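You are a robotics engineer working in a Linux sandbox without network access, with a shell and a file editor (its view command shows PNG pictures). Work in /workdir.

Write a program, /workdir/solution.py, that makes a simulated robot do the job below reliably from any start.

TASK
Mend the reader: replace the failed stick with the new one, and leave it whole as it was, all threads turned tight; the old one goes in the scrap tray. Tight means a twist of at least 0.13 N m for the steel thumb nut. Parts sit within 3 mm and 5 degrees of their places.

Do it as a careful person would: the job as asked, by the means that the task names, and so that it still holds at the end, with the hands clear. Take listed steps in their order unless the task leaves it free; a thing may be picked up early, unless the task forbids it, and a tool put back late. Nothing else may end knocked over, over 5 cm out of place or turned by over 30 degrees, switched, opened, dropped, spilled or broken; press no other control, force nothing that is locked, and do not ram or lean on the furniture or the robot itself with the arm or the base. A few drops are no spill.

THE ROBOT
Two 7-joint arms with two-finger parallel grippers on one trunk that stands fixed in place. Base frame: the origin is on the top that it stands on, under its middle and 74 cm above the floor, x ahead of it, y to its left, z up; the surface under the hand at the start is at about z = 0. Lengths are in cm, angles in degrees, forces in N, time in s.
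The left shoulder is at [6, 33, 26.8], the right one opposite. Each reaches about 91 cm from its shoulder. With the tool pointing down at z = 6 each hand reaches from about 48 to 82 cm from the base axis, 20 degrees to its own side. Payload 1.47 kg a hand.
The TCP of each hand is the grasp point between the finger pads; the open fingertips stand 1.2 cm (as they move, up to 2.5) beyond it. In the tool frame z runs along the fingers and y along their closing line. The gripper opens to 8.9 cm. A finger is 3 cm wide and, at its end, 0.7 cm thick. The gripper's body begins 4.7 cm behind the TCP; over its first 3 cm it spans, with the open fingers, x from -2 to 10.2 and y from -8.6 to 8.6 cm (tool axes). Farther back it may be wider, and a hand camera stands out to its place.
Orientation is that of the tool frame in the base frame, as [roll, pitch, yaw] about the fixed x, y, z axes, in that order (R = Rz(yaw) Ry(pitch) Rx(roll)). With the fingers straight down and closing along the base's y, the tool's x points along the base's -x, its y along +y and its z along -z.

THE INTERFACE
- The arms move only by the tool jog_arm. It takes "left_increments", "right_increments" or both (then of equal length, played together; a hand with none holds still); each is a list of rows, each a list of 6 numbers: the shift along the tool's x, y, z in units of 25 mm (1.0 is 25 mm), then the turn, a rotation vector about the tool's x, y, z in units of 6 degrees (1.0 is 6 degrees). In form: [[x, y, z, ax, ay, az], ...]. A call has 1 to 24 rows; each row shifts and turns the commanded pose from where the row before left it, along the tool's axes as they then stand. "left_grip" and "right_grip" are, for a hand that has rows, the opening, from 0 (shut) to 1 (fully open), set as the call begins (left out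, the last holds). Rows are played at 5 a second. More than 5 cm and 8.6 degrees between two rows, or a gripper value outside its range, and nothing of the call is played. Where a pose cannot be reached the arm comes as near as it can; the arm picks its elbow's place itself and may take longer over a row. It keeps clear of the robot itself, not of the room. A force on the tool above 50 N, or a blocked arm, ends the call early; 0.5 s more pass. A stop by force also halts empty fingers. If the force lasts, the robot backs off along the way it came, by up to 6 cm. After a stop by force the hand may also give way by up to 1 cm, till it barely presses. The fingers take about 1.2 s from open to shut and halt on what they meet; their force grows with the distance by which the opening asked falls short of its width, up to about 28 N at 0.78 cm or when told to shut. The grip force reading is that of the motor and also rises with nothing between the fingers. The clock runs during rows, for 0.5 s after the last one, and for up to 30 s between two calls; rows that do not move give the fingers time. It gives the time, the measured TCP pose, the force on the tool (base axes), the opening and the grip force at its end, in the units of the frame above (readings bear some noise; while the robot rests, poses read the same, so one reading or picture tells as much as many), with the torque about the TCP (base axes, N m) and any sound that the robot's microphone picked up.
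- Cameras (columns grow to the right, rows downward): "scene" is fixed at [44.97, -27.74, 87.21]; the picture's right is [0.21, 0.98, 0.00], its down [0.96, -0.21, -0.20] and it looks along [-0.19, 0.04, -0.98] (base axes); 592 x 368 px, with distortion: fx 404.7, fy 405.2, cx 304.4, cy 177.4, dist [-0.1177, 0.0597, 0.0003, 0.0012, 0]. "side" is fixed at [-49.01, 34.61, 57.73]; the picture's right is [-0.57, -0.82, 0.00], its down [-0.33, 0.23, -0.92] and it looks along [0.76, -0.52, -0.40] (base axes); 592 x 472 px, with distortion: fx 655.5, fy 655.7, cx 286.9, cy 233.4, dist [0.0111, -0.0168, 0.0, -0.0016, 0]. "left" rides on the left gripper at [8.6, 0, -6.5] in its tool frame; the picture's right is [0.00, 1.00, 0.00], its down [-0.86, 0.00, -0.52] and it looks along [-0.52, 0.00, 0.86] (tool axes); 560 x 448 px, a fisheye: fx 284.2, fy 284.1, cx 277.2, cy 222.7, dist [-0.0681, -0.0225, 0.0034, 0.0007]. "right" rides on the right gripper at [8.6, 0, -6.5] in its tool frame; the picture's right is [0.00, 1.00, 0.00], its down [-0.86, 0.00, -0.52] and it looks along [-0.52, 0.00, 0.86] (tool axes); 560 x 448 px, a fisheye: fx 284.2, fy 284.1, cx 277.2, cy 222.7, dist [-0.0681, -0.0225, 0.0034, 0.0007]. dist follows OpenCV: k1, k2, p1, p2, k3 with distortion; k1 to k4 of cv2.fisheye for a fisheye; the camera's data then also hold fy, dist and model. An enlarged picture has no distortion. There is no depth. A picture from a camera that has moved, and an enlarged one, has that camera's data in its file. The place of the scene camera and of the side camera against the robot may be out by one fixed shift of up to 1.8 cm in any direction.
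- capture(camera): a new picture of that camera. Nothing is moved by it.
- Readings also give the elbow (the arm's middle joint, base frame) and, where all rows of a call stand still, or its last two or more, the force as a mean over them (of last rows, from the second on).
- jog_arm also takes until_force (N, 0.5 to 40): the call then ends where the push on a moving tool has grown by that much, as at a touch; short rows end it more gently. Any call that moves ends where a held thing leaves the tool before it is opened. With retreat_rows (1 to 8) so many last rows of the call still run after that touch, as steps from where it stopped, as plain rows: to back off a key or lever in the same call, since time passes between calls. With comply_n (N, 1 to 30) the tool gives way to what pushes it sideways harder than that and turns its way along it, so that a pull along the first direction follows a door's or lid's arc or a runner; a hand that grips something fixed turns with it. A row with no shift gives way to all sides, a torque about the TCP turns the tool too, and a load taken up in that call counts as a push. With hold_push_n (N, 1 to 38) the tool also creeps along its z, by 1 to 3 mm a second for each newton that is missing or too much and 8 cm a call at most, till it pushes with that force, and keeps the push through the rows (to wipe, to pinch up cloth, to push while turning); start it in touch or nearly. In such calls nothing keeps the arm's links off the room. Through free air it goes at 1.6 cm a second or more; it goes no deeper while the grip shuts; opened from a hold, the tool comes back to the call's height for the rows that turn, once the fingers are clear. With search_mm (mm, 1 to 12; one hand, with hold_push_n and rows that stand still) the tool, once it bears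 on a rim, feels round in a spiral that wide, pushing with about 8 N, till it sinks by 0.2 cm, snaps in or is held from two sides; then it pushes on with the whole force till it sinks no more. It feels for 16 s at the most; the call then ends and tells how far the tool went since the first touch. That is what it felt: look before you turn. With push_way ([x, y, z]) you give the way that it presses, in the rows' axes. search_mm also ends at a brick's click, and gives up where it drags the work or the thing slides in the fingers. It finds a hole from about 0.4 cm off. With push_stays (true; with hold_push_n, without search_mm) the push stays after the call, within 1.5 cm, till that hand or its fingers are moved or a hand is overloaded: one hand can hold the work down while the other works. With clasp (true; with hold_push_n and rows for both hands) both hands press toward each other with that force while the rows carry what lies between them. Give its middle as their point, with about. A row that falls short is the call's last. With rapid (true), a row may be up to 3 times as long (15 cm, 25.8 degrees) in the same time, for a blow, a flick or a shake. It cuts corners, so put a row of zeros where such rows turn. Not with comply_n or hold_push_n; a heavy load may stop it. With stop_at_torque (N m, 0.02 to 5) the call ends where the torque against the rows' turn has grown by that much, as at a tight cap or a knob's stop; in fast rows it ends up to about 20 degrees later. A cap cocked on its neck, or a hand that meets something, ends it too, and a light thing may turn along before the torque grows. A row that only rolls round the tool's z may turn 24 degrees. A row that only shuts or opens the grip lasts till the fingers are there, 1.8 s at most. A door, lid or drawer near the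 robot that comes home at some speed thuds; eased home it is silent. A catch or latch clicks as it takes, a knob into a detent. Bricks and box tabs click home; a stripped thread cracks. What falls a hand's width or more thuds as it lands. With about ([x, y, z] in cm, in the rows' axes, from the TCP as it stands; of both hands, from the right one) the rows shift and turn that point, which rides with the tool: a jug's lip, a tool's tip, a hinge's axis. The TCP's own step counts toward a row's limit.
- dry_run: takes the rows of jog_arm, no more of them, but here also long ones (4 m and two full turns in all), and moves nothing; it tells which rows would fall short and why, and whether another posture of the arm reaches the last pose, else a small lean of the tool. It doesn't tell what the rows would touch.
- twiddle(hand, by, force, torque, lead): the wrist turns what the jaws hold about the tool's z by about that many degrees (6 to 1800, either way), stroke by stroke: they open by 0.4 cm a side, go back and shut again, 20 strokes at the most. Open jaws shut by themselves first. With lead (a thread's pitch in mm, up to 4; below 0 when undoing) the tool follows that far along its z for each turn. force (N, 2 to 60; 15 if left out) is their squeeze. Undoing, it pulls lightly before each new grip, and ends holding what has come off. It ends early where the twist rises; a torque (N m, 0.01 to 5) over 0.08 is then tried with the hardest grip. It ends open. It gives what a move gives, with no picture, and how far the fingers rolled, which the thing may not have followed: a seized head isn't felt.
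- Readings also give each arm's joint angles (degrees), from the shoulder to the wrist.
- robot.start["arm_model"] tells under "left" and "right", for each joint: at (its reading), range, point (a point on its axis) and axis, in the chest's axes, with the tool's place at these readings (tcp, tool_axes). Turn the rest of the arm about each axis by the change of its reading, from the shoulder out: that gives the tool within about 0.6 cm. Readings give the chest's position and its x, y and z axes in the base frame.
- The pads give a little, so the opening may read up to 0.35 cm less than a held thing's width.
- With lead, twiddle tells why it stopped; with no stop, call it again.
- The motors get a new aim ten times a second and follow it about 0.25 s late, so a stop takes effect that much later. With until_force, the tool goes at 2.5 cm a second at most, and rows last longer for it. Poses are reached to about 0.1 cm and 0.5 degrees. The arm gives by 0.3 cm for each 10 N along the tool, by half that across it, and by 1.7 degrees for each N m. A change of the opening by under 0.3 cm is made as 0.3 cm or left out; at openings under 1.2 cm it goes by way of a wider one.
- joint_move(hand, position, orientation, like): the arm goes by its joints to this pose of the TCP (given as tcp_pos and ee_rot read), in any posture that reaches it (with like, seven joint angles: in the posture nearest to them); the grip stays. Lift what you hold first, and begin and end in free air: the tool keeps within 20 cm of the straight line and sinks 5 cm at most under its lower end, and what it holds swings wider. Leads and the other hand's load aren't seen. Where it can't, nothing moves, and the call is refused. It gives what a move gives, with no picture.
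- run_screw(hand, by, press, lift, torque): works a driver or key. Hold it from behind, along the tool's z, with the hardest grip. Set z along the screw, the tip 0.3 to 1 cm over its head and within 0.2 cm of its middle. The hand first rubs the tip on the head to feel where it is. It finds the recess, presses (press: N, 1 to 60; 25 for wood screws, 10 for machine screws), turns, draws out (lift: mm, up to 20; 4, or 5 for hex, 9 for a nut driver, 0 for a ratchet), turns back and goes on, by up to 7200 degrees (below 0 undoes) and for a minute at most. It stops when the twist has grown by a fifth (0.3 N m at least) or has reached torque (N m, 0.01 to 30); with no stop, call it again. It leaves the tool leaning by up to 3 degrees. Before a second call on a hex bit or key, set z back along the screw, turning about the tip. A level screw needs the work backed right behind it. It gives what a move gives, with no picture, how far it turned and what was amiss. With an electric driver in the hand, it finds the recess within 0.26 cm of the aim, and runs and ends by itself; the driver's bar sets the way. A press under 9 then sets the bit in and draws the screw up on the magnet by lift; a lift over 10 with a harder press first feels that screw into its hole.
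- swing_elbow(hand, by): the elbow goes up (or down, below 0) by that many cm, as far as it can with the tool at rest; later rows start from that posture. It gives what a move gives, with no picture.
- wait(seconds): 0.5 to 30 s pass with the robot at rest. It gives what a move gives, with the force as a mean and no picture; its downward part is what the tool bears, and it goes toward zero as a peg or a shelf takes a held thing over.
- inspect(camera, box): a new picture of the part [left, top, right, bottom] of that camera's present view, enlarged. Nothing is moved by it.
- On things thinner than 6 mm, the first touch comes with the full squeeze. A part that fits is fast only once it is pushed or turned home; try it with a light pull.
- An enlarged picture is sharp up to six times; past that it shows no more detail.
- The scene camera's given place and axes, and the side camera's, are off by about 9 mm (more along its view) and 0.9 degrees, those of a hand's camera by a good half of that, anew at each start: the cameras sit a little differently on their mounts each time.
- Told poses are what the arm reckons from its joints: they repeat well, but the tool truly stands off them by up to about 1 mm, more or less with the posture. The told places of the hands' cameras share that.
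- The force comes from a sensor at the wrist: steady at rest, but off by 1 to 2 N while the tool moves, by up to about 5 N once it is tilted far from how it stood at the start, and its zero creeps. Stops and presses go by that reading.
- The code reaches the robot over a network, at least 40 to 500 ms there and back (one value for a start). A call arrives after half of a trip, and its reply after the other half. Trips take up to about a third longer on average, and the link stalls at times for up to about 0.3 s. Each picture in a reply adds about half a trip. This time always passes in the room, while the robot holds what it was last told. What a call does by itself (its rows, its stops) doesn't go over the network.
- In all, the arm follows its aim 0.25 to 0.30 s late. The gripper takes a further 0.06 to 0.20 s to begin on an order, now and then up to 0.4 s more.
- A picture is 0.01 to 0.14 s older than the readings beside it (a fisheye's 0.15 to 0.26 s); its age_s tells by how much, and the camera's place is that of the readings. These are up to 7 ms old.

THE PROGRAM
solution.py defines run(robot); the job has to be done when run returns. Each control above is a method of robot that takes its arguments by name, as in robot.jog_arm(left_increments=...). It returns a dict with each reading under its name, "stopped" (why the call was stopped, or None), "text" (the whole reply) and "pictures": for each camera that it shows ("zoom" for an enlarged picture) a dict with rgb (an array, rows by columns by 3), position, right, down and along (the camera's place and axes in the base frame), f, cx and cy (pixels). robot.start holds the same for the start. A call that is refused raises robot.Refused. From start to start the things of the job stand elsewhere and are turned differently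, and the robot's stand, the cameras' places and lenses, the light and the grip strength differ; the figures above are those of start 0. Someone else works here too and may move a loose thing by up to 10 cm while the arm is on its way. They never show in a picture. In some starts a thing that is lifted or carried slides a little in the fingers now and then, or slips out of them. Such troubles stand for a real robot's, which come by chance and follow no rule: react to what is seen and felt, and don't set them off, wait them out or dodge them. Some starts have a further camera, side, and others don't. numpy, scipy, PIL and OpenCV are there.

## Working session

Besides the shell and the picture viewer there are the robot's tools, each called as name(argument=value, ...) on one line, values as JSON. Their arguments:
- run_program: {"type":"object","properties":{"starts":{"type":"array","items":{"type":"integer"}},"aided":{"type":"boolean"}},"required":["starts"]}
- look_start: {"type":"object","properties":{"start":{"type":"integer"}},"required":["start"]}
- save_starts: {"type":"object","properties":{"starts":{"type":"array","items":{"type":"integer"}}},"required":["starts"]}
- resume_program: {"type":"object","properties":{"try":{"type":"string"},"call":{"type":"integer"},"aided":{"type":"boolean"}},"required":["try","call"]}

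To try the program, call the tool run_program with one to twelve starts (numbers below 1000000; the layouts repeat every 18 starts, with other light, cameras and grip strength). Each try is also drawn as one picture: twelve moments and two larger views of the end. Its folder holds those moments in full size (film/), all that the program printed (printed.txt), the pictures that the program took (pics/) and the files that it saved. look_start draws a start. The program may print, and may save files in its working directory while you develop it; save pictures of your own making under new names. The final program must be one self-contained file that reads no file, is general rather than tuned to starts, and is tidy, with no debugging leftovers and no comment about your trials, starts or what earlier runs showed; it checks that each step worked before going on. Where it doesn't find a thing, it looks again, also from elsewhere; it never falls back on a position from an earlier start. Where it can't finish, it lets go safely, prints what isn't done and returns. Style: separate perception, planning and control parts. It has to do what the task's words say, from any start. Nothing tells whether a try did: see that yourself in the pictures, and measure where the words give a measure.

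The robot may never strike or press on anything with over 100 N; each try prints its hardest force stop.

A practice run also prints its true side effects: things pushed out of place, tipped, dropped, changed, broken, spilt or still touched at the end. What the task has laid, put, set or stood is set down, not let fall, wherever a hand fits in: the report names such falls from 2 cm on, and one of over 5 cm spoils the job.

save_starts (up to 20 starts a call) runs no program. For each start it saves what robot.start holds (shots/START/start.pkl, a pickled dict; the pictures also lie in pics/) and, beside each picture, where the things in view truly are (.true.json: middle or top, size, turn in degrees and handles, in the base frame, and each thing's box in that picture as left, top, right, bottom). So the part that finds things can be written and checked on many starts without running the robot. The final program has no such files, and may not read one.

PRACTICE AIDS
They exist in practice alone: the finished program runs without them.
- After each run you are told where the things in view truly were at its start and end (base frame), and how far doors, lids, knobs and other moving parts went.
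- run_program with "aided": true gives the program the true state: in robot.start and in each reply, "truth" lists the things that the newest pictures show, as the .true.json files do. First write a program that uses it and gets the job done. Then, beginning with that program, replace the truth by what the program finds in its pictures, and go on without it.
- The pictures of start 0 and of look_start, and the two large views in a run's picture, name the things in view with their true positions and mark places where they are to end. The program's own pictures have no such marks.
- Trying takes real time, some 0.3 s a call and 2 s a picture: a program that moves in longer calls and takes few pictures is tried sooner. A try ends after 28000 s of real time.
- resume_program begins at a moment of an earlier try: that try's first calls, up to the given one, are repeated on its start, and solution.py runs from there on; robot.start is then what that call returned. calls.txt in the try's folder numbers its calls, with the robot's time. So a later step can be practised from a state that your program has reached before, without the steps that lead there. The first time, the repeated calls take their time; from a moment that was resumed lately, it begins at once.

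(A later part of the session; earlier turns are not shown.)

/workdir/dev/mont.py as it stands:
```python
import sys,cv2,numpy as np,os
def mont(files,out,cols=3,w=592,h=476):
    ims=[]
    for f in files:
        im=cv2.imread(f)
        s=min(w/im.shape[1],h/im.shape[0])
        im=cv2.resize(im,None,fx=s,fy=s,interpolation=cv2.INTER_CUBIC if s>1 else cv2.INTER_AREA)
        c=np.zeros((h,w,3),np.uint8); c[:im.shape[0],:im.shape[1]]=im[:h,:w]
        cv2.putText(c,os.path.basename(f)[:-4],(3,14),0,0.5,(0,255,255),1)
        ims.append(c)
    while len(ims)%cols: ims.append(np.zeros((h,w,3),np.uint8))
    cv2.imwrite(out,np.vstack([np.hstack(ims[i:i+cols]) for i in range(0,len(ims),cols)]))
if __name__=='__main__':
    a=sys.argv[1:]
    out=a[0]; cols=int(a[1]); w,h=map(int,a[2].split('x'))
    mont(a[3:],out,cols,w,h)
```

```bash
cd /workdir && cat dev/ev.sh dev/lg.sh && dev/lg.sh 034_start42 0 110 | cut -c1-230 | tail -130
```

```text
#!/bin/bash
# ev.sh RUN [FROM TO] events only
/workdir/dev/lg.sh "$@" | grep -v -E '^ ?[0-9]+ [0-9.]+ ([lr] [0-9]+ \[|wait|ROUTE|APPROACH|CHOOSE_VISIT|COME_DOWN True|CLOSE_ON True|LOCATE True|CONFIRM True|MOVE_PART True|JOIN_IN True|TRAVEL True)' 
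#!/bin/bash
# lg.sh RUN [FROM TO]  compact log
f=$(ls -d /workdir/runs/$1*|head -1)/log.txt
awk -v a=${2:-0} -v b=${3:-99999} '($1+0>=a && $1+0<=b && $2+0>0) || (b==99999 && $2+0==0 && NR>3)' $f | sed -e 's/np.int64//g; s/array//g; s/  */ /g; s/\[ /[/g; s/ \]/]/g; s/jog_a //; s/stopped in row/row/; s/: the force on the tool changed by as much as was asked.*/ touch/; s/ cpu 0\.[0-9]//; s/-0\.\([] ]\)/0\1/g; s/0\.\([] ]\)/0\1/g' | cut -c1-230
 8 19.6 DISCOVER reader cpu 2.2
 9 19.6 ROUTE ('right', ([19.86, 4.76, 20]), 'top 34.0 cost 8.3')
 9 19.6 APPROACH (([72., -15., -2., 114., -1., 81., 61.]), '0.0')
 9 19.6 ROUTE ('right', ([-35.54, -57.03, 34.]), 'top 34.0 cost 0.0')
 10 24.3 r 7 [-4.01 -0.02 0.01 0.06 0 0] -> [-35.52, -57.03, 33.99] [179.8, 0.0, -149.9] F [0.1, 0.0, 0.2] T [0.0, 0.01, -0.01] w 8.89 
 11 31.7 joint r 1 [0 0 0 0 0 0] -> [19.88, 4.8, 33.95] [180.0, 0.1, 9.8] F [0.1, 0.0, 0.2] T [0.0, 0.03, 0.0] w 8.89 q [69 -15 0 114 0 81 60] 
 11 31.7 ROUTE ('right', ([19.86, 4.76, 20]), 'top 34.0 cost 0.0')
 12 34.8 r 11 [0.01 0.01 13.99 0 0.03 -0.02] -> [19.89, 4.7, 19.99] [-179.9, 0.1, 9.8] F [-0.1, 0.0, 0.1] T [-0.01, -0.01, 0.0] w 8.89 q [68 -11 2 134 1 57 59] 
 12 34.8 TRAVEL True
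 14 34.8 RATE reader right 0.89 [18.25 6.03 -0.3] yaw 125.1 moved [-0.1 0.09 -0.3 -0.17 -0.3 -2.89] ERR [0.15 0.21 -0.35] yaw 0.1 tilt 0
 14 34.8 ROUTE ('right', ([18.25, 6.03, 14.]), 'top 20.0 cost 0.0')
 14 34.8 APPROACH (([74., -14., -1., 113., -0., 81., 60]), '0.0')
 15 38.8 r 7 [-1.35 -1.55 6. -0.03 0.03 -2.75] -> [18.22, 6.0, 13.96] [-179.8, -0.2, 12.5] F [0.0, -0.2, 0.0] T [0.03, 0.0, 0.0] w 8.89 q [68 -5 4 138 0 46 60] 
 15 38.8 TRAVEL True
 16 38.8 ROUTE ('right', ([12.53, 7.82, 14.]), 'top 14.0 cost 0.0')
 16 38.8 APPROACH (([79., -13., 2., 112., 0., 81., 18.]), '0.0')
 17 43.1 r 14 [-3.58 -4.63 -0.01 0.03 -0.15 -50.02] -> [12.55, 7.8, 13.94] [179.9, -0.2, 62.6] F [-0.1, -0.1, 0.1] T [0.01, -0.01, -0.01] w 8.89 q [73 -4 8 137 0 47 18] 
 17 43.1 TRAVEL True
 18 43.1 ROUTE ('right', ([18.25, 6.03, 14.]), 'top 14.0 cost 0.0')
 18 43.1 APPROACH (([72., -14., 0., 113., 0., 81., 0]), '0.0')
 19 45.9 r 7 [0.78 5.93 -0.01 0.05 -0.05 -10] -> [18.28, 5.97, 13.94] [179.9, 0.0, 72.5] F [-0.1, 0.0, 0.0] T [-0.01, -0.01, 0.0] w 8.89 q [69 -4 4 138 0 47 0] 
 19 45.9 TRAVEL True
 20 45.9 ROUTE ('right', ([23.98, 4.23, 14.]), 'top 14.0 cost 0.0')
 20 45.9 APPROACH (([67., -13., -2., 112., -0., 81., -18.]), '0.0')
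 21 48.8 r 7 [-0.24 5.97 -0.01 0.03 0.01 -10.03] -> [23.95, 4.2, 13.94] [179.9, 0.0, 82.5] F [-0.2, -0.1, 0.1] T [0.01, -0.03, 0.0] w 8.89 q [65 -4 0 137 0 47 -18] 
 21 48.8 TRAVEL True
 22 48.8 ROUTE ('right', ([18.25, 6.03, 14.]), 'top 14.0 cost 0.0')
 22 48.8 APPROACH (([73., -14., -1., 113., -0., 81., -60]), '0.0')
 23 53.2 r 14 [3.12 -4.96 -0.02 0.03 0.04 -50.03] -> [18.23, 6.07, 14.04] [-180.0, 0.1, 132.4] F [-0.1, -0.2, 0.0] T [0.02, -0.01, 0.0] w 8.89 q [69 -4 4 137 0 47 -60] 
 23 53.2 TRAVEL True
 24 53.2 MOUNT 5 [0.11 0.38 -0.15 0.09 0.11 0.33] miss 0.21 [18.08 5.77 0] 124.92 ERR [-0.02 -0.03 -0.05] yaw -0.1 tilt 0
 24 53.2 ROUTE ('right', ([-39.02, -59. , 34.]), 'top 34.0 cost 8.8')
 24 53.2 APPROACH (([-150., 0., -0., 98., 0., 81., 0]), '0.0')
 24 53.2 ROUTE ('right', ([18.23, 6.07, 34.]), 'top 34.0 cost 0.0')
 25 57.6 r 14 [0.01 0.01 -19.99 0 0.03 0.13] -> [18.23, 6.04, 34.06] [-180.0, 0.1, 132.4] F [-0.1, -0.2, -0.1] T [0.03, -0.01, -0.01] w 8.89 q [74 -13 -1 112 0 81 -60] 
 26 64.1 joint r 1 [0 0 0 0 0 0] -> [-35.59, -56.95, 33.97] [-180.0, 0.0, -150.0] F [-0.1, -0.1, 0.3] T [0.02, -0.02, 0.0] w 8.89 q [-137 0 -13 98 0 82 0] 
 26 64.1 ROUTE ('right', ([-39.02, -59. , 34.]), 'top 34.0 cost 0.0')
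 27 66.3 r 7 [4. -0.02 -0.01 0 0 0] -> [-39.01, -59.01, 33.98] [180.0, 0.0, -149.9] F [-0.1, 0.0, 0.1] T [0.01, -0.01, 0.0] w 8.89 
 27 66.3 TRAVEL True
 27 66.3 ROUTE ('left', ([19.79, 1.92, 20]), 'top 34.0 cost 8.2')
 27 66.3 APPROACH (([69., -27., -2., 124., -1., 83., -59.]), '0.0')
 27 66.3 ROUTE ('left', ([-35.54, 57.03, 34.]), 'top 34.0 cost 0.0')
 28 68.8 l 7 [-4. 0.02 0 0.03 0.03 0] -> [-35.54, 57.05, 33.98] [179.9, 0.1, 150.0] F [0.2, -0.2, 0.1] T [0.03, 0.03, 0.0] w 8.89 
 29 74.5 joint l 1 [0 0 0 0 0 0] -> [19.78, 1.87, 33.98] [-180.0, -0.2, -126.1] F [0.1, 0.1, 0.3] T [-0.01, 0.02, 0.01] w 8.89 q [67 -27 -1 124 0 83 -60] 
 29 74.5 ROUTE ('left', ([19.79, 1.92, 20]), 'top 34.0 cost 0.0')
 30 77.5 l 11 [-0.04 0.01 13.99 0 -0.06 0] -> [19.83, 1.92, 20.01] [-179.9, -0.2, -126.0] F [0.3, 0.1, 0.2] T [-0.01, 0.04, 0.01] w 8.89 q [66 -24 0 145 0 59 -60] 
 30 77.5 TRAVEL True
 32 77.5 RATE reader left 0.46 [18.22 5.39 0.84] yaw 125.6 moved [-0.45 0.37 0.84 0.33 0.73 1.61] ERR [0.12 -0.38 0.79] yaw 0.6 tilt 0
 33 77.5 RATE reader left 0.30 [17.4 6.52 0.66] yaw 125.5 moved [-0.97 0.26 0.66 0.93 -0.11 1.48] ERR [-0.67 0.74 0.61] yaw 0.5 tilt 0
 34 77.5 RATE reader left 0.28 [18.96 4.7 -0.06] yaw 125.0 moved [0.5 0.27 -0.06 0.89 0.32 -2.96] ERR [0.88 -1.07 -0.11] yaw 0.0 tilt 0
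 36 77.5 RATE reader left 0.42 [17.92 5.84 0.71] yaw 125.3 moved [0.12 0.23 0.71 0.56 -0.48 1.34] ERR [-0.15 0.03 0.66] yaw 0.3 tilt 0
 37 77.5 RATE reader left 0.30 [17.41 6.52 0.64] yaw 125.5 moved [-0.8 0.84 0.64 0.94 -0.07 -2.52] ERR [-0.67 0.74 0.59] yaw 0.5 tilt 0
 38 77.5 RATE reader left 0.30 [18.65 4.75 0.73] yaw 125.4 moved [0.74 0.34 0.73 0.83 -0.02 -2.56] ERR [0.58 -1.04 0.68] yaw 0.4 tilt 0
 39 85.2 l 2 [-0.02 -0.02 -2. 0.07 0.14 -0.07] -> [19.83, 1.93, 22.04] [-179.9, -0.2, -126.0] F [0.1, 0.0, 0.1] T [0.0, 0.02, 0.0] w 8.89 
 41 85.2 RATE reader left 0.45 [17.94 5.82 0.73] yaw 125.3 moved [0.09 0.23 0.73 0.48 -0.39 1.31] ERR [-0.14 0.02 0.68] yaw 0.3 tilt 0
 42 85.2 RATE reader left 0.28 [17.39 6.54 0.72] yaw 125.5 moved [-1. 0.54 0.72 0.77 -0.11 1.47] ERR [-0.68 0.75 0.66] yaw 0.5 tilt 0
 43 85.2 RATE reader left 0.29 [18.68 4.7 0.82] yaw 125.4 moved [0.69 0.35 0.82 0.62 0.06 -2.6] ERR [0.6 -1.08 0.77] yaw 0.4 tilt 0
 44 90.0 l 4 [0.02 -0.01 -7.99 0 0 0] -> [19.82, 1.98, 29.97] [-179.9, -0.2, -126.0] F [0.1, 0.2, 0.0] T [-0.04, 0.01, 0.0] w 8.89 q [65 -27 1 131 0 76 -60] 
 46 90.0 RATE reader left 0.54 [18.18 5.41 0.84] yaw 125.4 moved [-0.39 0.26 0.84 0.31 0.4 1.4] ERR [0.08 -0.38 0.79] yaw 0.4 tilt 0
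 47 90.0 RATE reader left 0.29 [18.96 4.75 -0.67] yaw 125.6 moved [0.55 0.1 -0.67 0.97 0.12 -2.4] ERR [0.89 -1.03 -0.72] yaw 0.6 tilt 0
 48 90.0 RATE reader left 0.29 [17.42 6.49 0.85] yaw 125.4 moved [-0.97 0.13 0.85 0.23 0.26 1.41] ERR [-0.68 0.7 0.8] yaw 0.4 tilt 0
 48 90.0 FIND reader cpu 7.0
 48 90.0 ROUTE ('left', ([19.73, 1.89, 20]), 'top 30.0 cost 0.0')
 48 90.0 APPROACH (([66., -27., 0., 124., 0., 83., -60]), '0.0')
 49 96.3 l 9 [0.08 0.06 9.99 -0.1 -0.2 0.19] -> [19.67, 1.94, 20.04] [-179.9, -0.2, -126.0] F [0.3, 0.1, 0.2] T [-0.02, 0.03, 0.0] w 8.89 q [66 -24 0 145 0 59 -60] 
 49 96.3 TRAVEL True
 51 96.3 RATE reader left 0.48 [18.22 5.41 0.85] yaw 125.6 moved [-0.32 0.41 0.85 0.31 0.72 1.59] ERR [0.11 -0.36 0.8] yaw 0.6 tilt 0
 52 96.3 RATE reader left 0.32 [17.42 6.5 0.72] yaw 125.4 moved [-0.89 0.31 0.72 0.85 0.2 1.42] ERR [-0.66 0.72 0.67] yaw 0.4 tilt 0
 53 96.3 RATE reader left 0.26 [18.9 4.64 0.03] yaw 125.5 moved [0.61 0.39 0.03 1.64 0.29 -2.54] ERR [0.84 -1.12 -0.02] yaw 0.5 tilt 0
 55 96.3 RATE reader left 0.47 [18.21 5.41 0.87] yaw 125.6 moved [-0.53 0.45 0.87 0.28 0.67 1.64] ERR [0.11 -0.36 0.82] yaw 0.6 tilt 0
 56 96.3 RATE reader left 0.29 [18.65 4.77 0.71] yaw 125.5 moved [0.65 0.55 0.71 0.85 -0.07 -2.55] ERR [0.58 -1.01 0.66] yaw 0.5 tilt 0
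 57 96.3 RATE reader left 0.30 [17.4 6.53 0.69] yaw 125.5 moved [-1.07 0.34 0.69 0.91 -0.01 1.47] ERR [-0.67 0.75 0.64] yaw 0.5 tilt 0
 58 103.9 l 2 [0 0.05 -1.99 0.07 0.14 -0.14] -> [19.67, 1.92, 22.0] [-179.9, -0.2, -126.0] F [0.2, -0.1, -0.1] T [0.02, 0.03, 0.0] w 8.89 
 60 103.9 RATE reader left 0.49 [18.21 5.41 0.86] yaw 125.6 moved [-0.53 0.45 0.86 0.25 0.63 1.63] ERR [0.1 -0.37 0.81] yaw 0.6 tilt 0
 61 103.9 RATE reader left 0.27 [19.01 4.28 0.75] yaw 125.3 moved [0.04 0.57 0.75 0.56 -0.05 -2.66] ERR [0.93 -1.51 0.7] yaw 0.3 tilt 0
 62 103.9 RATE reader left 0.27 [17.28 6.7 0.67] yaw 125.5 moved [-0.86 0.34 0.67 0.82 -0.15 1.48] ERR [-0.79 0.91 0.62] yaw 0.5 tilt 0
 63 108.6 l 4 [0.04 -0.02 -8. 0 0 0] -> [19.69, 1.94, 29.99] [-179.9, -0.2, -126.0] F [-0.2, 0.3, 0.0] T [-0.04, -0.02, 0.0] w 8.89 q [66 -27 0 131 0 76 -60] 
 65 108.6 RATE reader left 0.54 [18.2 5.39 0.89] yaw 125.4 moved [-0.3 0.3 0.89 0.26 0.42 1.39] ERR [0.1 -0.39 0.84] yaw 0.4 tilt 0
 66 108.6 RATE reader left 0.27 [17.23 7.2 -0.82] yaw 125.4 moved [-0.17 -0.06 -0.82 1.17 -0.31 1.38] ERR [-0.83 1.41 -0.87] yaw 0.4 tilt 0
 67 108.6 RATE reader left 0.31 [18.75 4.64 0.82] yaw 125.4 moved [0.72 0.37 0.82 0.27 0.22 -2.64] ERR [0.65 -1.15 0.77] yaw 0.4 tilt 0
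 67 108.6 FIND reader cpu 6.7
 67 108.6 ROUTE ('left', ([19.74, 1.9 , 20]), 'top 30.0 cost 0.0')
 67 108.6 APPROACH (([65., -27., 1., 124., 0., 83., -60]), '0.0')
 68 114.5 l 9 [-0.04 -0.06 10 -0.1 -0.2 0.18] -> [19.75, 1.9, 19.99] [-179.9, -0.2, -126.0] F [0.1, 0.2, 0.2] T [-0.03, 0.01, 0.01] w 8.89 q [65 -24 1 145 0 59 -60] 
 68 114.5 TRAVEL True
 70 114.5 RATE reader left 0.48 [18.22 5.43 0.84] yaw 125.6 moved [-0.7 0.33 0.84 0.3 0.73 1.61] ERR [0.11 -0.34 0.79] yaw 0.6 tilt 0
 71 114.5 RATE reader left 0.33 [18.6 5.47 -0.73] yaw 125.4 moved [1.04 0.07 -0.73 0.13 0.34 -2.56] ERR [0.5 -0.32 -0.78] yaw 0.4 tilt 0
 72 114.5 RATE reader left 0.37 [17.51 4.9 0.63] yaw 125.3 moved [-0.63 -0.66 0.63 -0.67 0.36 -2.65] ERR [-0.61 -0.9 0.58] yaw 0.3 tilt 0
 74 114.5 RATE reader left 0.43 [18.24 5.6 0.04] yaw 125.5 moved [-0.37 0.32 0.04 1.17 0.16 1.45] ERR [0.17 -0.17 -0.01] yaw 0.5 tilt 0
 75 114.5 RATE reader left 0.31 [17.41 6.54 0.68] yaw 125.4 moved [-1.05 0.33 0.68 0.89 0.14 1.43] ERR [-0.67 0.76 0.63] yaw 0.4 tilt 0
 76 114.5 RATE reader left 0.29 [18.69 4.73 0.72] yaw 125.4 moved [0.61 0.55 0.72 0.83 0 -2.57] ERR [0.62 -1.05 0.67] yaw 0.4 tilt 0
 77 122.2 l 2 [0 0 -2. 0.07 0.14 -0.12] -> [19.72, 1.91, 21.99] [-179.9, -0.2, -126.0] F [0.3, 0.4, 0.1] T [-0.05, 0.03, 0.0] w 8.89 
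 79 122.2 RATE reader left 0.50 [18.2 5.42 0.85] yaw 125.7 moved [-0.5 0.46 0.85 0.16 0.7 1.69] ERR [0.09 -0.36 0.8] yaw 0.7 tilt 0
 80 122.2 RATE reader left 0.29 [17.38 6.55 0.67] yaw 125.5 moved [-1.02 0.35 0.67 0.78 -0.03 1.46] ERR [-0.7 0.77 0.62] yaw 0.5 tilt 0
 81 122.2 RATE reader left 0.28 [18.94 4.33 0.84] yaw 125.3 moved [0.14 0.6 0.84 0.48 0.21 -2.67] ERR [0.85 -1.45 0.79] yaw 0.3 tilt 0
 82 127.0 l 4 [0.03 0.01 -8. 0 0 0] -> [19.73, 1.92, 30.0] [-179.9, -0.2, -126.0] F [0.0, 0.1, -0.1] T [-0.01, -0.01, 0.0] w 8.89 q [66 -27 0 131 0 76 -60] 
 84 127.0 RATE reader left 0.54 [18.18 5.4 0.93] yaw 125.4 moved [-0.26 0.32 0.93 0.24 0.24 1.42] ERR [0.08 -0.39 0.88] yaw 0.4 tilt 0
 85 127.0 RATE reader left 0.25 [17.21 7.21 -0.77] yaw 125.4 moved [-0.13 -0.04 -0.77 1.02 -0.42 1.41] ERR [-0.86 1.41 -0.82] yaw 0.4 tilt 0
 86 127.0 RATE reader left 0.32 [18.73 4.65 0.84] yaw 125.4 moved [0.76 0.38 0.84 0.25 0.12 -2.62] ERR [0.64 -1.14 0.79] yaw 0.4 tilt 0
 86 127.0 FIND reader cpu 6.8
 86 127.0 ROUTE ('left', ([19.72, 1.89, 20]), 'top 30.0 cost 0.0')
 86 127.0 APPROACH (([64., -27., 2., 124., 1., 83., -61.]), '0.0')
 87 132.8 l 9 [0 0 10 -0.1 -0.2 0.21] -> [19.75, 1.85, 20.03] [179.8, 0.0, -126.5] F [0.1, 0.0, 0.3] T [0.0, 0.01, 0.0] w 8.89 q [66 -24 0 144 0 59 -61] 
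 87 132.8 TRAVEL True
 89 132.8 RATE reader left 0.47 [18.21 5.43 0.84] yaw 125.6 moved [-0.29 0.4 0.84 0.31 0.55 1.6] ERR [0.1 -0.35 0.79] yaw 0.6 tilt 0
 90 132.8 RATE reader left 0.30 [17.4 6.55 0.68] yaw 125.4 moved [-0.83 0.29 0.68 0.87 0.06 1.42] ERR [-0.68 0.77 0.63] yaw 0.4 tilt 0
 91 132.8 RATE reader left 0.27 [18.63 4.81 0.72] yaw 125.4 moved [0.9 0.49 0.72 0.81 -0.08 -2.58] ERR [0.56 -0.98 0.67] yaw 0.4 tilt 0
 93 132.8 RATE reader left 0.47 [18.21 5.43 0.85] yaw 125.6 moved [-0.52 0.43 0.85 0.3 0.62 1.57] ERR [0.1 -0.35 0.8] yaw 0.6 tilt 0
 94 132.8 RATE reader left 0.29 [17.29 6.7 0.68] yaw 125.4 moved [-0.86 0.32 0.68 0.86 0.17 1.38] ERR [-0.79 0.93 0.63] yaw 0.4 tilt 0
 95 132.8 RATE reader left 0.31 [19.05 5.82 -0.56] yaw 125.3 moved [1.23 -0.41 -0.56 0.09 -0.45 -2.68] ERR [0.96 0.01 -0.61] yaw 0.3 tilt 0
 96 140.4 l 2 [0.01 -0.03 -1.99 -0.14 0 0.2] -> [19.74, 1.88, 21.96] [179.9, 0.0, -126.5] F [-0.1, 0.2, 0.2] T [-0.03, -0.02, 0.01] w 8.89 
 98 140.4 RATE reader left 0.45 [18.21 5.41 0.77] yaw 125.4 moved [-0.54 0.44 0.77 0.68 0.3 1.39] ERR [0.13 -0.37 0.72] yaw 0.4 tilt 0
 99 140.4 RATE reader left 0.36 [19.02 5.8 -0.56] yaw 125.4 moved [1.23 -0.38 -0.56 0.17 0.04 -2.6] ERR [0.92 0 -0.61] yaw 0.4 tilt 0
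 100 140.4 RATE reader left 0.30 [17.42 6.53 0.71] yaw 125.5 moved [-1.08 0.31 0.71 0.77 0.05 1.48] ERR [-0.66 0.74 0.66] yaw 0.5 tilt 0
 101 145.2 l 4 [-0.01 0.04 -8.01 0.07 0 0] -> [19.71, 1.87, 30.05] [179.8, -0.1, -126.5] F [0.0, 0.2, 0.2] T [-0.02, -0.01, 0.0] w 8.89 q [67 -27 -1 131 0 76 -60] 
 103 145.2 RATE reader left 0.55 [18.14 5.4 0.88] yaw 125.4 moved [-0.25 0.33 0.88 0.35 0.32 1.39] ERR [0.04 -0.38 0.83] yaw 0.4 tilt 0
 104 145.2 RATE reader left 0.27 [17.34 6.54 0.85] yaw 125.4 moved [-0.78 0.21 0.85 0.32 -0.1 1.43] ERR [-0.75 0.74 0.8] yaw 0.4 tilt 0
 105 145.2 RATE reader left 0.34 [18.68 4.68 0.8] yaw 125.4 moved [0.79 0.4 0.8 0.37 0.19 -2.64] ERR [0.58 -1.11 0.75] yaw 0.4 tilt 0
 105 145.2 FIND reader cpu 6.9
 105 145.2 PRINT Could not find the reader, the new stick and the tray: the left camera could not be calibrated.
 105 145.2 Traceback (most recent call last):
 106 149.7 l 2 [0.02 0.01 -0.03 -0.07 0.07 0] -> [19.72, 1.87, 30.03] [179.8, 0.0, -126.5] F [0.2, 0.1, 0.1] T [0.0, 0.02, 0.0] w 8.89 
 107 150.6 l 1 [0 0 0 0 0 0] grip=8.9 -> [19.72, 1.87, 30.03] [179.8, 0.0, -126.5] F [0.2, 0.1, 0.1] T [-0.01, 0.02, 0.0] w 8.89 
 108 153.2 l 9 [0 0 -7.99 0 -0.05 0] -> [19.73, 1.8, 38.08] [179.8, 0.0, -126.5] F [0.1, 0.3, 0.1] T [-0.04, 0.01, 0.0] w 8.89 q [66 -25 0 116 0 89 -60] 
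 108 153.2 ROUTE ('left', ([-39.02, 59. , 34.]), 'top 38.1 cost 8.9')
 108 153.2 APPROACH (([-143., 0., -7., 98., 0., 81., 0]), '0.0')
 108 153.2 ROUTE ('left', ([19.73, 1.8 , 34.]), 'top 38.1 cost 0.0')
 109 155.5 l 7 [0.04 -0.03 4.04 0.2 0 0] -> [19.75, 1.75, 34.01] [179.8, 0.0, -126.5] F [0.2, 0.3, 0.3] T [-0.04, 0.02, 0.0] w 8.89 
 110 160.5 joint l 1 [0 0 0 0 0 0] -> [-35.57, 56.97, 33.96] [-179.9, 0.2, 150.0] F [0.1, 0.3, 0.2] T [-0.05, 0.01, 0.01] w 8.89 q [-116 0 -34 98 0 82 0] 
 110 160.5 ROUTE ('left', ([-39.02, 59. , 34.]), 'top 34.0 cost 0.1')
```

View /workdir/runs/034_start42/film.png

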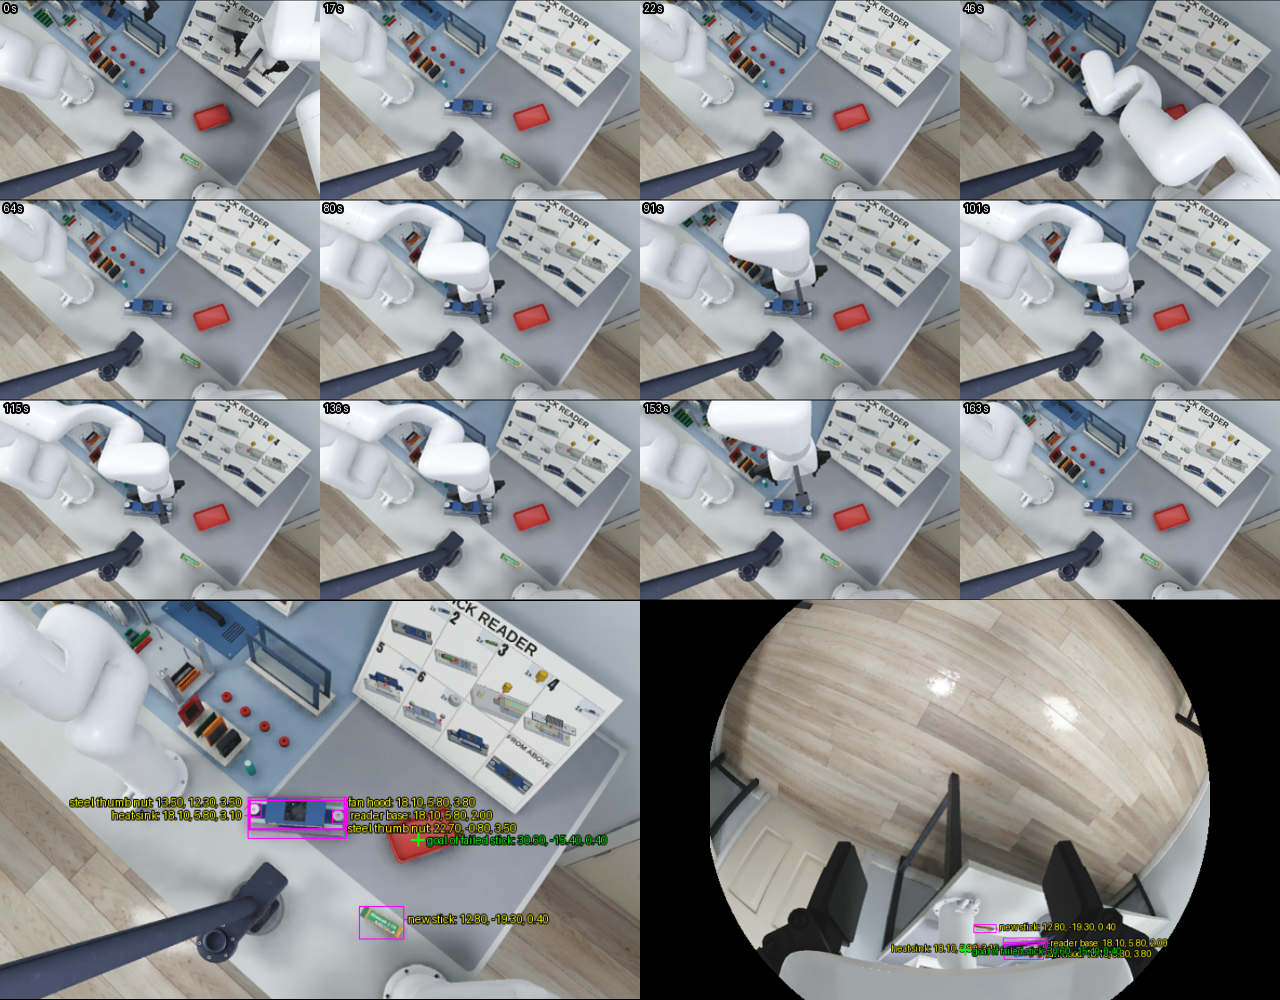

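```bash
cd /workdir && python3 dev/mont.py dev/m.png 2 640x512 runs/034_start42/o_0014.jpg runs/034_start42/o_0032.jpg runs/034_start42/o_0046.jpg runs/034_start42/o_0074.jpg; cat src/20_vision.py; grep -h MOUNT runs/03[34]_*/log.txt | cut -c1-140 | awk '{$1="";$2="";print}'
```

```text
# ======================================================================================
# Perception
# ======================================================================================

def camera_pose(picture):
    pose = np.eye(4)
    axes = np.column_stack([picture["right"], picture["down"], picture["along"]])
    pose[:3, :3] = Rotation.from_matrix(axes).as_matrix()
    pose[:3, 3] = picture["position"]
    return pose


class View:
    """A picture, the camera that took it and the bodies that may stand in its way."""

    def __init__(self, picture, pose, screens=(), tool=None):
        self.lens = {key: value for key, value in picture.items() if key != "rgb"}
        self.rgb = np.ascontiguousarray(picture["rgb"])
        self.pose, self.screens, self.tool = pose, list(screens), tool
        self.size = np.array(self.rgb.shape[1::-1])
        self.smooth = cv2.GaussianBlur(self.rgb.astype(np.float32), (0, 0), 1.0)

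    @property
    def eye(self):
        return self.pose[:3, 3]

    def project(self, points):
        return project(self.lens, self.pose, points)

    def scale(self, point):
        """Pixels for each cm at this point."""
        return self.lens["f"] / np.linalg.norm(point - self.eye)

    def sees(self, points, solids=(), border=3):
        pixels = self.project(points)
        seen = ((pixels > border) & (pixels < self.size - 1 - border)).all(1)
        seen &= unit(points - self.eye) @ self.pose[:3, 2] > 0.45
        for solid in itertools.chain(solids, self.screens):
            seen[seen] = ~solid.hides(points[seen], self.eye)
        return seen

    def colours(self, pixels):
        """The smoothed colours at an array of pixels of shape (rows, columns, 2)."""
        return cv2.remap(self.smooth, pixels.astype(np.float32), None, cv2.INTER_LINEAR,
                         borderMode=cv2.BORDER_REPLICATE)


def project(lens, pose, points):
    local = (points - pose[:3, 3]) @ pose[:3, :3]
    xy = local[..., :2] / np.maximum(local[..., 2:], 1e-3)
    model, k = lens.get("model"), lens.get("dist")
    if model == "fisheye":
        radius = np.maximum(np.linalg.norm(xy, axis=-1, keepdims=True), 1e-9)
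        angle = np.arctan(radius)
        xy = xy / radius * angle * np.polyval([k[3], k[2], k[1], k[0], 1], angle ** 2)
    elif k is not None:
        x, y = xy[..., 0], xy[..., 1]
        square = np.minimum(x * x + y * y, 4.0)
        gain = np.polyval([k[4], k[1], k[0], 1], square)
        xy = np.stack([x * gain + 2 * k[2] * x * y + k[3] * (square + 2 * x * x),
                       y * gain + k[2] * (square + 2 * y * y) + 2 * k[3] * x * y], -1)
    return xy * [lens["f"], lens.get("fy", lens["f"])] + [lens["cx"], lens["cy"]]


class Camera:
    """Takes whole or enlarged pictures with one of the robot's cameras.

    doubt: how far its told place may be off along its view, as long as it is not calibrated.
    """

    def __init__(self, robot, name, doubt):
        picture = robot.start["pictures"][name]
        self.robot, self.name, self.doubt = robot, name, doubt
        self.first = View(picture, camera_pose(picture))

    def view(self, pose, screens, points=None, tool=None):
        """A view from this pose, enlarged to the points if there are any."""
        if points is None:
            return View(self.robot.capture(camera=self.name)["pictures"][self.name], pose, screens, tool)
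        size = self.first.size
        pixels = np.clip(project(self.first.lens, pose, points), 0, size)
        low, high = pixels.min(0), pixels.max(0)
        half = np.minimum(max((high - low)[0] / 2, (high - low)[1] / 1.6, 45) * np.array([1, 0.8]), size / 2 - 1)
        middle = np.clip((low + high) / 2, half, size - half)
        box = [int(value) for value in (*(middle - half), *(middle + half))]
        return View(self.robot.inspect(camera=self.name, box=box)["pictures"]["zoom"], pose, screens, tool)


class Outline:
    """The edge points of a shape that one view shows, and the picture's contrast across them."""

    PITCH = 0.5     # pixels between the samples across an edge

    def __init__(self, view, shape, pose, reach, others=()):
        points, tangents, weights = shape.edges_for(carry(inverse(pose), view.eye))
        world = carry(pose, points)
        solids = [solid.moved(pose) for solid in shape.solids] + list(others)
        seen = view.sees(world, solids)
        self.view, self.points, self.weights = view, points[seen], weights[seen]
        self.lengthwise = tangents[seen, 0] ** 2
        self.share = weights[seen].sum() / weights.sum()
        self.pixels = view.project(world[seen])
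        along = unit(view.project(world[seen] + 0.01 * tangents[seen] @ pose[:3, :3].T) - self.pixels)
        self.normals = np.c_[-along[:, 1], along[:, 0]]
        self.half = int(np.ceil((reach + 3) / self.PITCH))
        self.offsets = np.arange(-self.half, self.half + 1) * self.PITCH
        self.contrast = np.zeros((len(self.points), len(self.offsets)), np.float32)
        if len(self.points):
            across = self.pixels[:, None] + self.offsets[None, :, None] * self.normals[:, None]
            colours = np.mean([view.colours(across + step * along[:, None]) for step in (-2, 0, 2)], 0)
            slope = np.gradient(colours, self.PITCH, axis=1)
            self.contrast = np.linalg.norm(slope, axis=2) / np.sqrt(3)

    def offsets_at(self, pose, camera=None):
        """How far each point lies across its edge, in pixels, for another pose or camera."""
        camera = self.view.pose if camera is None else camera
        pixels = project(self.view.lens, camera, carry(pose, self.points))
        return ((pixels - self.pixels) * self.normals).sum(1)

    def rates(self, pose):
        """The change of those offsets with each of the pose's six steps."""
        here = self.offsets_at(pose)
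        return np.column_stack([(self.offsets_at(nudge(pose, 0.01 * axis)) - here) / 0.01
                                for axis in np.eye(6)])

    def ridges(self, width):
        """Near 1 on an edge of the picture, falling off within that many pixels."""
        strength = self.contrast / (self.contrast + 3.0) * self.peaks()
        span = int(2 * width / self.PITCH) + 1
        spread = np.zeros_like(strength)
        padded = np.pad(strength, ((0, 0), (span, span)))
        for k in range(-span, span + 1):
            fade = np.exp(-0.5 * (k * self.PITCH / width) ** 2)
            spread = np.maximum(spread, fade * padded[:, span + k:span + k + strength.shape[1]])
        return spread

    def peaks(self):
        c = self.contrast
        found = np.zeros(c.shape, bool)
        found[:, 1:-1] = (c[:, 1:-1] >= c[:, :-2]) & (c[:, 1:-1] > c[:, 2:]) & (c[:, 1:-1] > 1.2)
        return found

    def nearest_edges(self, offsets, width):
        """For each point the offset of the likeliest edge near it, and that edge's strength."""
        c, rows = self.contrast, np.arange(len(self.contrast))
        merit = np.sqrt(c) * self.peaks() * np.exp(-0.5 * ((self.offsets - offsets[:, None]) / width) ** 2)
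        best = np.clip(merit.argmax(1), 1, c.shape[1] - 2)
        before, peak, after = c[rows, best - 1], c[rows, best], c[rows, best + 1]
        fine = 0.5 * (before - after) / np.minimum(before - 2 * peak + after, -1e-6)
        strength = np.where(merit[rows, best] > 0.02, peak / (peak + 3.0), 0)
        return self.offsets[best] + np.clip(fine, -1, 1) * self.PITCH, strength


class Fit:
    """A shape's pose, the share of its edges that was in view and the share of those found."""

    def __init__(self, pose, seen=0.0, found=0.0):
        self.pose, self.seen, self.found = pose, seen, found


def outlines_near(views, shape, pose, reach, others=()):
    """The outlines in those views that show enough of the shape, for poses up to so many cm off."""
    outlines = [Outline(view, shape, pose, 5 + 1.3 * reach * view.scale(place_of(pose)), others) for view in views]
    return [outline for outline in outlines if len(outline.points) >= 8]


def edge_scores(outlines, pose, steps, coarseness):
    """How many points each step from the pose puts on edges, blurred by that share of the steps' spread."""
    scores = np.zeros(len(steps))
    for outline in outlines:
        offsets = outline.rates(pose).astype(np.float32) @ steps.T.astype(np.float32)
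        ridges = outline.ridges(max(coarseness * offsets.std(), 1.0)) * outline.weights[:, None]
        index = np.rint(offsets / outline.PITCH).astype(np.int32) + outline.half
        scores += np.take_along_axis(ridges, np.clip(index, 0, 2 * outline.half), 1).sum(0)
    return scores


def best_on_grid(outlines, pose, spans):
    """The pose within the spans of its six steps that puts the most points on edges."""
    count = 17 if np.count_nonzero(spans) <= 3 else 11
    steps = np.array(list(itertools.product(*[np.linspace(-span, span, count) if span else [0.0] for span in spans])))
    return nudge(pose, steps[edge_scores(outlines, pose, steps, 1.6 / (count - 1)).argmax()])


def robust_weights(misses, strength, width):
    return strength / (1 + (misses / (0.5 * width)) ** 2) ** 2


def fit_shape(views, shape, guess, spans, slack=(0, 0, 0, 0, 0, 0), others=()):
    """Finds a shape near a guess.

    spans: how far to search along the guess's six steps (four of them at most).
    slack: how far the remaining steps are likely to be off.
    """
    pose, spans = guess, np.array(spans, float)
    for lengths in (spans, spans / 3, spans / 9, 0 * spans):
        reach = np.hypot(np.linalg.norm(lengths[:3]), np.radians(max(lengths[3:])) * shape.radius)
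        outlines = outlines_near(views, shape, pose, reach, others)
        if not outlines:
            return Fit(guess)
        if lengths.any():
            pose = best_on_grid(outlines, pose, lengths)
    prior = 1 / np.maximum(np.maximum(spans, slack), 1e-5) ** 2
    for width in (3.0, 2.5, 2.0, 1.5, 1.5, 1.2):
        normal, pull = np.diag(prior), -prior * between(guess, pose)
        for outline in outlines:
            offsets, rates = outline.offsets_at(pose), outline.rates(pose)
            edges, strength = outline.nearest_edges(offsets, width)
            weights = 0.3 * outline.weights * robust_weights(edges - offsets, strength, width)
            normal = normal + rates.T @ (rates * weights[:, None])
            pull = pull + rates.T @ (weights * (edges - offsets))
        pose = nudge(pose, np.linalg.solve(normal, pull))
    found, total = np.full(2, 0.5), np.ones(2)    # lengthwise edges and the others, as each may match alone
    for outline in outlines:
        offsets = outline.offsets_at(pose)
        tolerance = max(1.2, 0.045 * outline.view.scale(place_of(pose)))
        edges, strength = outline.nearest_edges(offsets, tolerance)
        weights = outline.weights * np.array([outline.lengthwise, 1 - outline.lengthwise])
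        found += weights @ ((np.abs(edges - offsets) < tolerance) & (strength > 0.35))
        total += weights.sum(1)
    return Fit(pose, max(outline.share for outline in outlines), np.sqrt(np.prod(found / total)))


def fit_mount(views, shape, poses, mount):
    """A hand camera's pose on its tool, from views of one shape at rest.

    poses: the shape's pose as each view alone gives it with the mount as it stands.
    """
    matches = []
    for view, pose in zip(views, poses):
        outline = Outline(view, shape, pose, 4)
        edges, strength = outline.nearest_edges(np.zeros(len(outline.points)), 1.5)
        matches.append((outline, edges, outline.weights * robust_weights(edges, strength, 1.5)))
    start = flat(*np.mean([place_of(pose)[:2] for pose in poses], 0), 0, yaw_of(poses[0]))

    def unpack(x):
        return nudge(mount, x[:6]), nudge(start, [x[6], x[7], 0, *x[8:]])

    def misses(x):
        camera, pose = unpack(x)
        return np.concatenate([np.sqrt(weights) * (outline.offsets_at(pose, outline.view.tool @ camera) - edges)
                               for outline, edges, weights in matches])

    x = np.zeros(11)
    for _ in range(5):
        here = misses(x)
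        rates = np.column_stack([(misses(x + 0.01 * axis) - here) / 0.01 for axis in np.eye(11)])
        x = x - np.linalg.solve(rates.T @ rates + np.eye(11), rates.T @ here + x)
    return (*unpack(x), np.sqrt(np.mean(misses(x) ** 2)))


  MOUNT 5 [-0.28 -0.29 0.49 -0.47 -0.42 -0.44] miss 0.22 [36.93 -3.61 0. ] 116.42 ERR [ 0.03 0.09 -0.05] yaw 0.4 tilt 0
  MOUNT 5 [ 0.12 -0.29 -0.63 0.2 -0.35 0.02] miss 0.19 [36.96 -3.68 0. ] 116.11 ERR [ 0.06 0.02 -0.05] yaw 0.1 tilt 0
  MOUNT 5 [-0.15 0.32 -0.54 0.15 -0.06 0.47] miss 0.21 [19.29 2. 0. ] 72.31 ERR [-0.02 -0. -0.05] yaw 0.3 tilt 0
  MOUNT 5 [-0.26 0.51 -1.09 -0.06 0.47 0.21] miss 0.20 [19.27 2.04 0. ] 72.33 ERR [-0.03 0.04 -0.05] yaw 0.3 tilt 0
  MOUNT 5 [-0.07 -0.12 0.16 0.13 -0.4 -0.54] miss 0.23 [ 22.1 -12.96 0. ] 128.03 ERR [-0. -0.06 -0.05] yaw 0.0 tilt 0
  MOUNT 5 [ 0.14 -0.68 0.38 -0.13 0.47 0.13] miss 0.20 [ 22.03 -12.88 0. ] 127.89 ERR [-0.07 0.01 -0.05] yaw -0.1 tilt 0
  MOUNT 5 [ 0.05 -0.25 0.01 -0.05 0.23 0.05] miss 0.18 [21.5 2.67 0. ] 91.66 ERR [-0. -0.03 -0.05] yaw -0.3 tilt 0
  MOUNT 5 [-0.01 -0.27 0.58 -0.47 0.11 -0.09] miss 0.19 [21.44 2.75 0. ] 91.66 ERR [-0.06 0.05 -0.05] yaw -0.3 tilt 0
  MOUNT 5 [ 0.58 0.04 0.66 -0.57 0.09 0.13] miss 0.21 [24.22 -6.44 0. ] 92.87 ERR [ 0.02 0.06 -0.05] yaw -0.1 tilt 0
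  MOUNT 5 [-0.12 -0.12 -0.03 -0.56 -0.13 -0.04] miss 0.25 [24.21 -6.44 0. ] 92.85 ERR [ 0.01 0.05 -0.05] yaw -0.1 tilt 0
  MOUNT 5 [-0.06 -0.18 -0.43 0.4 -0.08 0.06] miss 0.18 [32.8 -4.53 0. ] 129.87 ERR [ 0. -0.04 -0.05] yaw -0.1 tilt 0
  MOUNT 5 [ 0.1 -0.45 0.04 -0.16 -0.04 0.07] miss 0.29 [32.81 -4.46 0. ] 129.94 ERR [ 0.01 0.04 -0.05] yaw -0.1 tilt 0
  MOUNT 5 [ 0.45 -0.58 -0.46 -0.27 -0.35 -0.34] miss 0.18 [25.68 -4.79 0. ] 101.61 ERR [ 0.07 0.01 -0.05] yaw -0.4 tilt 0
  MOUNT 5 [-0.22 -0.28 -0.69 -0.19 -0.4 -0.45] miss 0.18 [25.62 -4.8 0. ] 101.7 ERR [ 0.02 -0. -0.05] yaw -0.3 tilt 0
  MOUNT 5 [0.11 0.05 0.29 0.22 0.25 0.25] miss 0.28 [30.46 2.12 0. ] 73.42 ERR [ 0.06 0.02 -0.05] yaw -0.6 tilt 0
  MOUNT 5 [-0.04 -0.68 -1.32 0.39 0.27 0.08] miss 0.18 [30.38 2.14 0. ] 73.58 ERR [-0.02 0.04 -0.05] yaw -0.4 tilt 0
  MOUNT 5 [-0.07 0.17 -0.29 -0.18 0.2 -0.5 ] miss 0.28 [ 25.43 -34.78 0. ] 46.45 ERR [-0.16 0.02 -0.05] yaw 0.4 tilt 0
  MOUNT 5 [-0.21 0.26 -0.28 0.2 -0.3 0.36] miss 0.20 [32.48 -2.84 0. ] 58.45 ERR [ 0.08 0.06 -0.05] yaw -0.5 tilt 0
  MOUNT 5 [-0.15 -0.07 0.35 -0.13 -0.11 -0.18] miss 0.23 [32.5 -2.95 0. ] 58.54 ERR [ 0.09 -0.04 -0.05] yaw -0.5 tilt 0
  MOUNT 5 [-0.27 0.26 -0.08 -0.35 -0.21 -0.39] miss 0.17 [36.89 -5.4 0. ] 110.55 ERR [ 0.08 -0.01 -0.05] yaw -0.5 tilt 0
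  MOUNT 5 [ 0.11 0.38 -0.15 0.09 0.11 0.33] miss 0.21 [18.08 5.77 0. ] 124.92 ERR [-0.02 -0.03 -0.05] yaw -0.1 tilt 0
  MOUNT 5 [ 0.4 -0.04 -0.38 0.03 0.52 -0.53] miss 0.24 [36.91 -3.62 0. ] 116.33 ERR [ 0.01 0.08 -0.05] yaw 0.3 tilt 0
  MOUNT 5 [-0.28 -0.17 0.67 -0.28 -0.18 0.05] miss 0.18 [36.87 -3.63 0. ] 116.38 ERR [-0.03 0.06 -0.05] yaw 0.4 tilt 0
  MOUNT 5 [ 0.11 -0.26 -0.42 0.02 -0.01 0.13] miss 0.18 [19.34 2.07 0. ] 72.2 ERR [ 0.04 0.07 -0.05] yaw 0.2 tilt 0
  MOUNT 5 [ 0.2 0.12 -0.99 -0.3 0.67 0.05] miss 0.22 [19.25 2.06 0. ] 72.17 ERR [-0.05 0.06 -0.05] yaw 0.2 tilt 0
  MOUNT 5 [ 0.14 -0.07 0.88 0.2 0.06 0.04] miss 0.32 [ 22.1 -12.81 0. ] 128.01 ERR [-0. 0.09 -0.05] yaw 0.0 tilt 0
  MOUNT 5 [ 0. 1.22 0.56 -0.31 0.03 0.4 ] miss 0.55 [ 22.1 -12.9 0. ] 127.9 ERR [ 0. 0.02 -0.05] yaw -0.1 tilt 0
  MOUNT 5 [-0.04 0.1 0.45 -0.01 0.39 -0.77] miss 0.22 [21.47 2.68 0. ] 91.73 ERR [-0.03 -0.02 -0.05] yaw -0.3 tilt 0
  MOUNT 5 [-0.03 -0.06 -0.09 0.16 -0.47 0.43] miss 0.20 [21.52 2.71 0. ] 91.58 ERR [ 0.01 0.01 -0.05] yaw -0.4 tilt 0
  MOUNT 5 [ 0.46 -0.03 0.14 -0.49 0.27 0.44] miss 0.20 [24.19 -6.49 0. ] 92.57 ERR [-0.01 0.01 -0.05] yaw -0.4 tilt 0
  MOUNT 5 [ 0.14 0.25 0.06 -0.12 -0.04 0.06] miss 0.22 [24.23 -6.45 0. ] 92.78 ERR [ 0.03 0.05 -0.05] yaw -0.2 tilt 0
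  MOUNT 5 [ 0.26 0.61 -0.37 -0.72 -0.29 0.13] miss 0.22 [32.89 -4.34 0. ] 129.81 ERR [ 0.08 0.15 -0.05] yaw -0.2 tilt 0
  MOUNT 5 [-0.3 0.64 -0.54 0.23 0.09 0.37] miss 0.20 [32.82 -4.49 0. ] 129.9 ERR [ 0.02 0.01 -0.05] yaw -0.1 tilt 0
  MOUNT 5 [-0.18 0.25 0.05 0.42 -0.4 -0.33] miss 0.18 [25.62 -4.81 0. ] 101.98 ERR [ 0.02 -0.01 -0.05] yaw -0.0 tilt 0
  MOUNT 5 [-0.14 -0.24 0.52 -0.75 0.01 0.03] miss 0.18 [25.63 -4.74 0. ] 101.72 ERR [ 0.03 0.06 -0.05] yaw -0.3 tilt 0
  MOUNT 5 [-0.22 -0.21 -0.02 -0.1 -0.4 -0.08] miss 0.18 [30.48 2.17 0. ] 73.49 ERR [ 0.08 0.07 -0.05] yaw -0.5 tilt 0
  MOUNT 5 [ 0.18 -0.15 0.09 -0.32 0.17 -0.11] miss 0.19 [30.43 2.15 0. ] 73.44 ERR [ 0.03 0.06 -0.05] yaw -0.6 tilt 0
  MOUNT 5 [-0.51 0.36 0.27 -0.35 -0.15 -0.27] miss 0.23 [ 25.59 -34.85 0. ] 46.89 ERR [-0.02 -0.05 -0.05] yaw 0.9 tilt 0
  MOUNT 5 [-0.05 -0.11 -0.37 0.32 -0.5 0.04] miss 0.24 [ 25.69 -34.76 0. ] 46.53 ERR [ 0.09 0.04 -0.05] yaw 0.5 tilt 0
  MOUNT 5 [-0.33 -0.12 -0.22 -0.25 0.44 0.21] miss 0.22 [32.44 -2.91 0. ] 58.55 ERR [ 0.04 -0.01 -0.05] yaw -0.4 tilt 0
  MOUNT 5 [ 0.6 0.14 -0.43 -0.27 -0.37 0.15] miss 0.21 [32.41 -2.91 0. ] 58.36 ERR [ 0.01 -0.01 -0.05] yaw -0.6 tilt 0
  MOUNT 5 [-0.03 -0.1 0.16 -0.03 -0.22 0.33] miss 0.26 [36.77 -5.34 0. ] 110.65 ERR [-0.03 0.06 -0.05] yaw -0.4 tilt 0
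  MOUNT 5 [-0.31 -0.11 -0.48 0.23 -0.07 -0.11] miss 0.18 [36.75 -5.42 0. ] 110.51 ERR [-0.05 -0.02 -0.05] yaw -0.5 tilt 0
```

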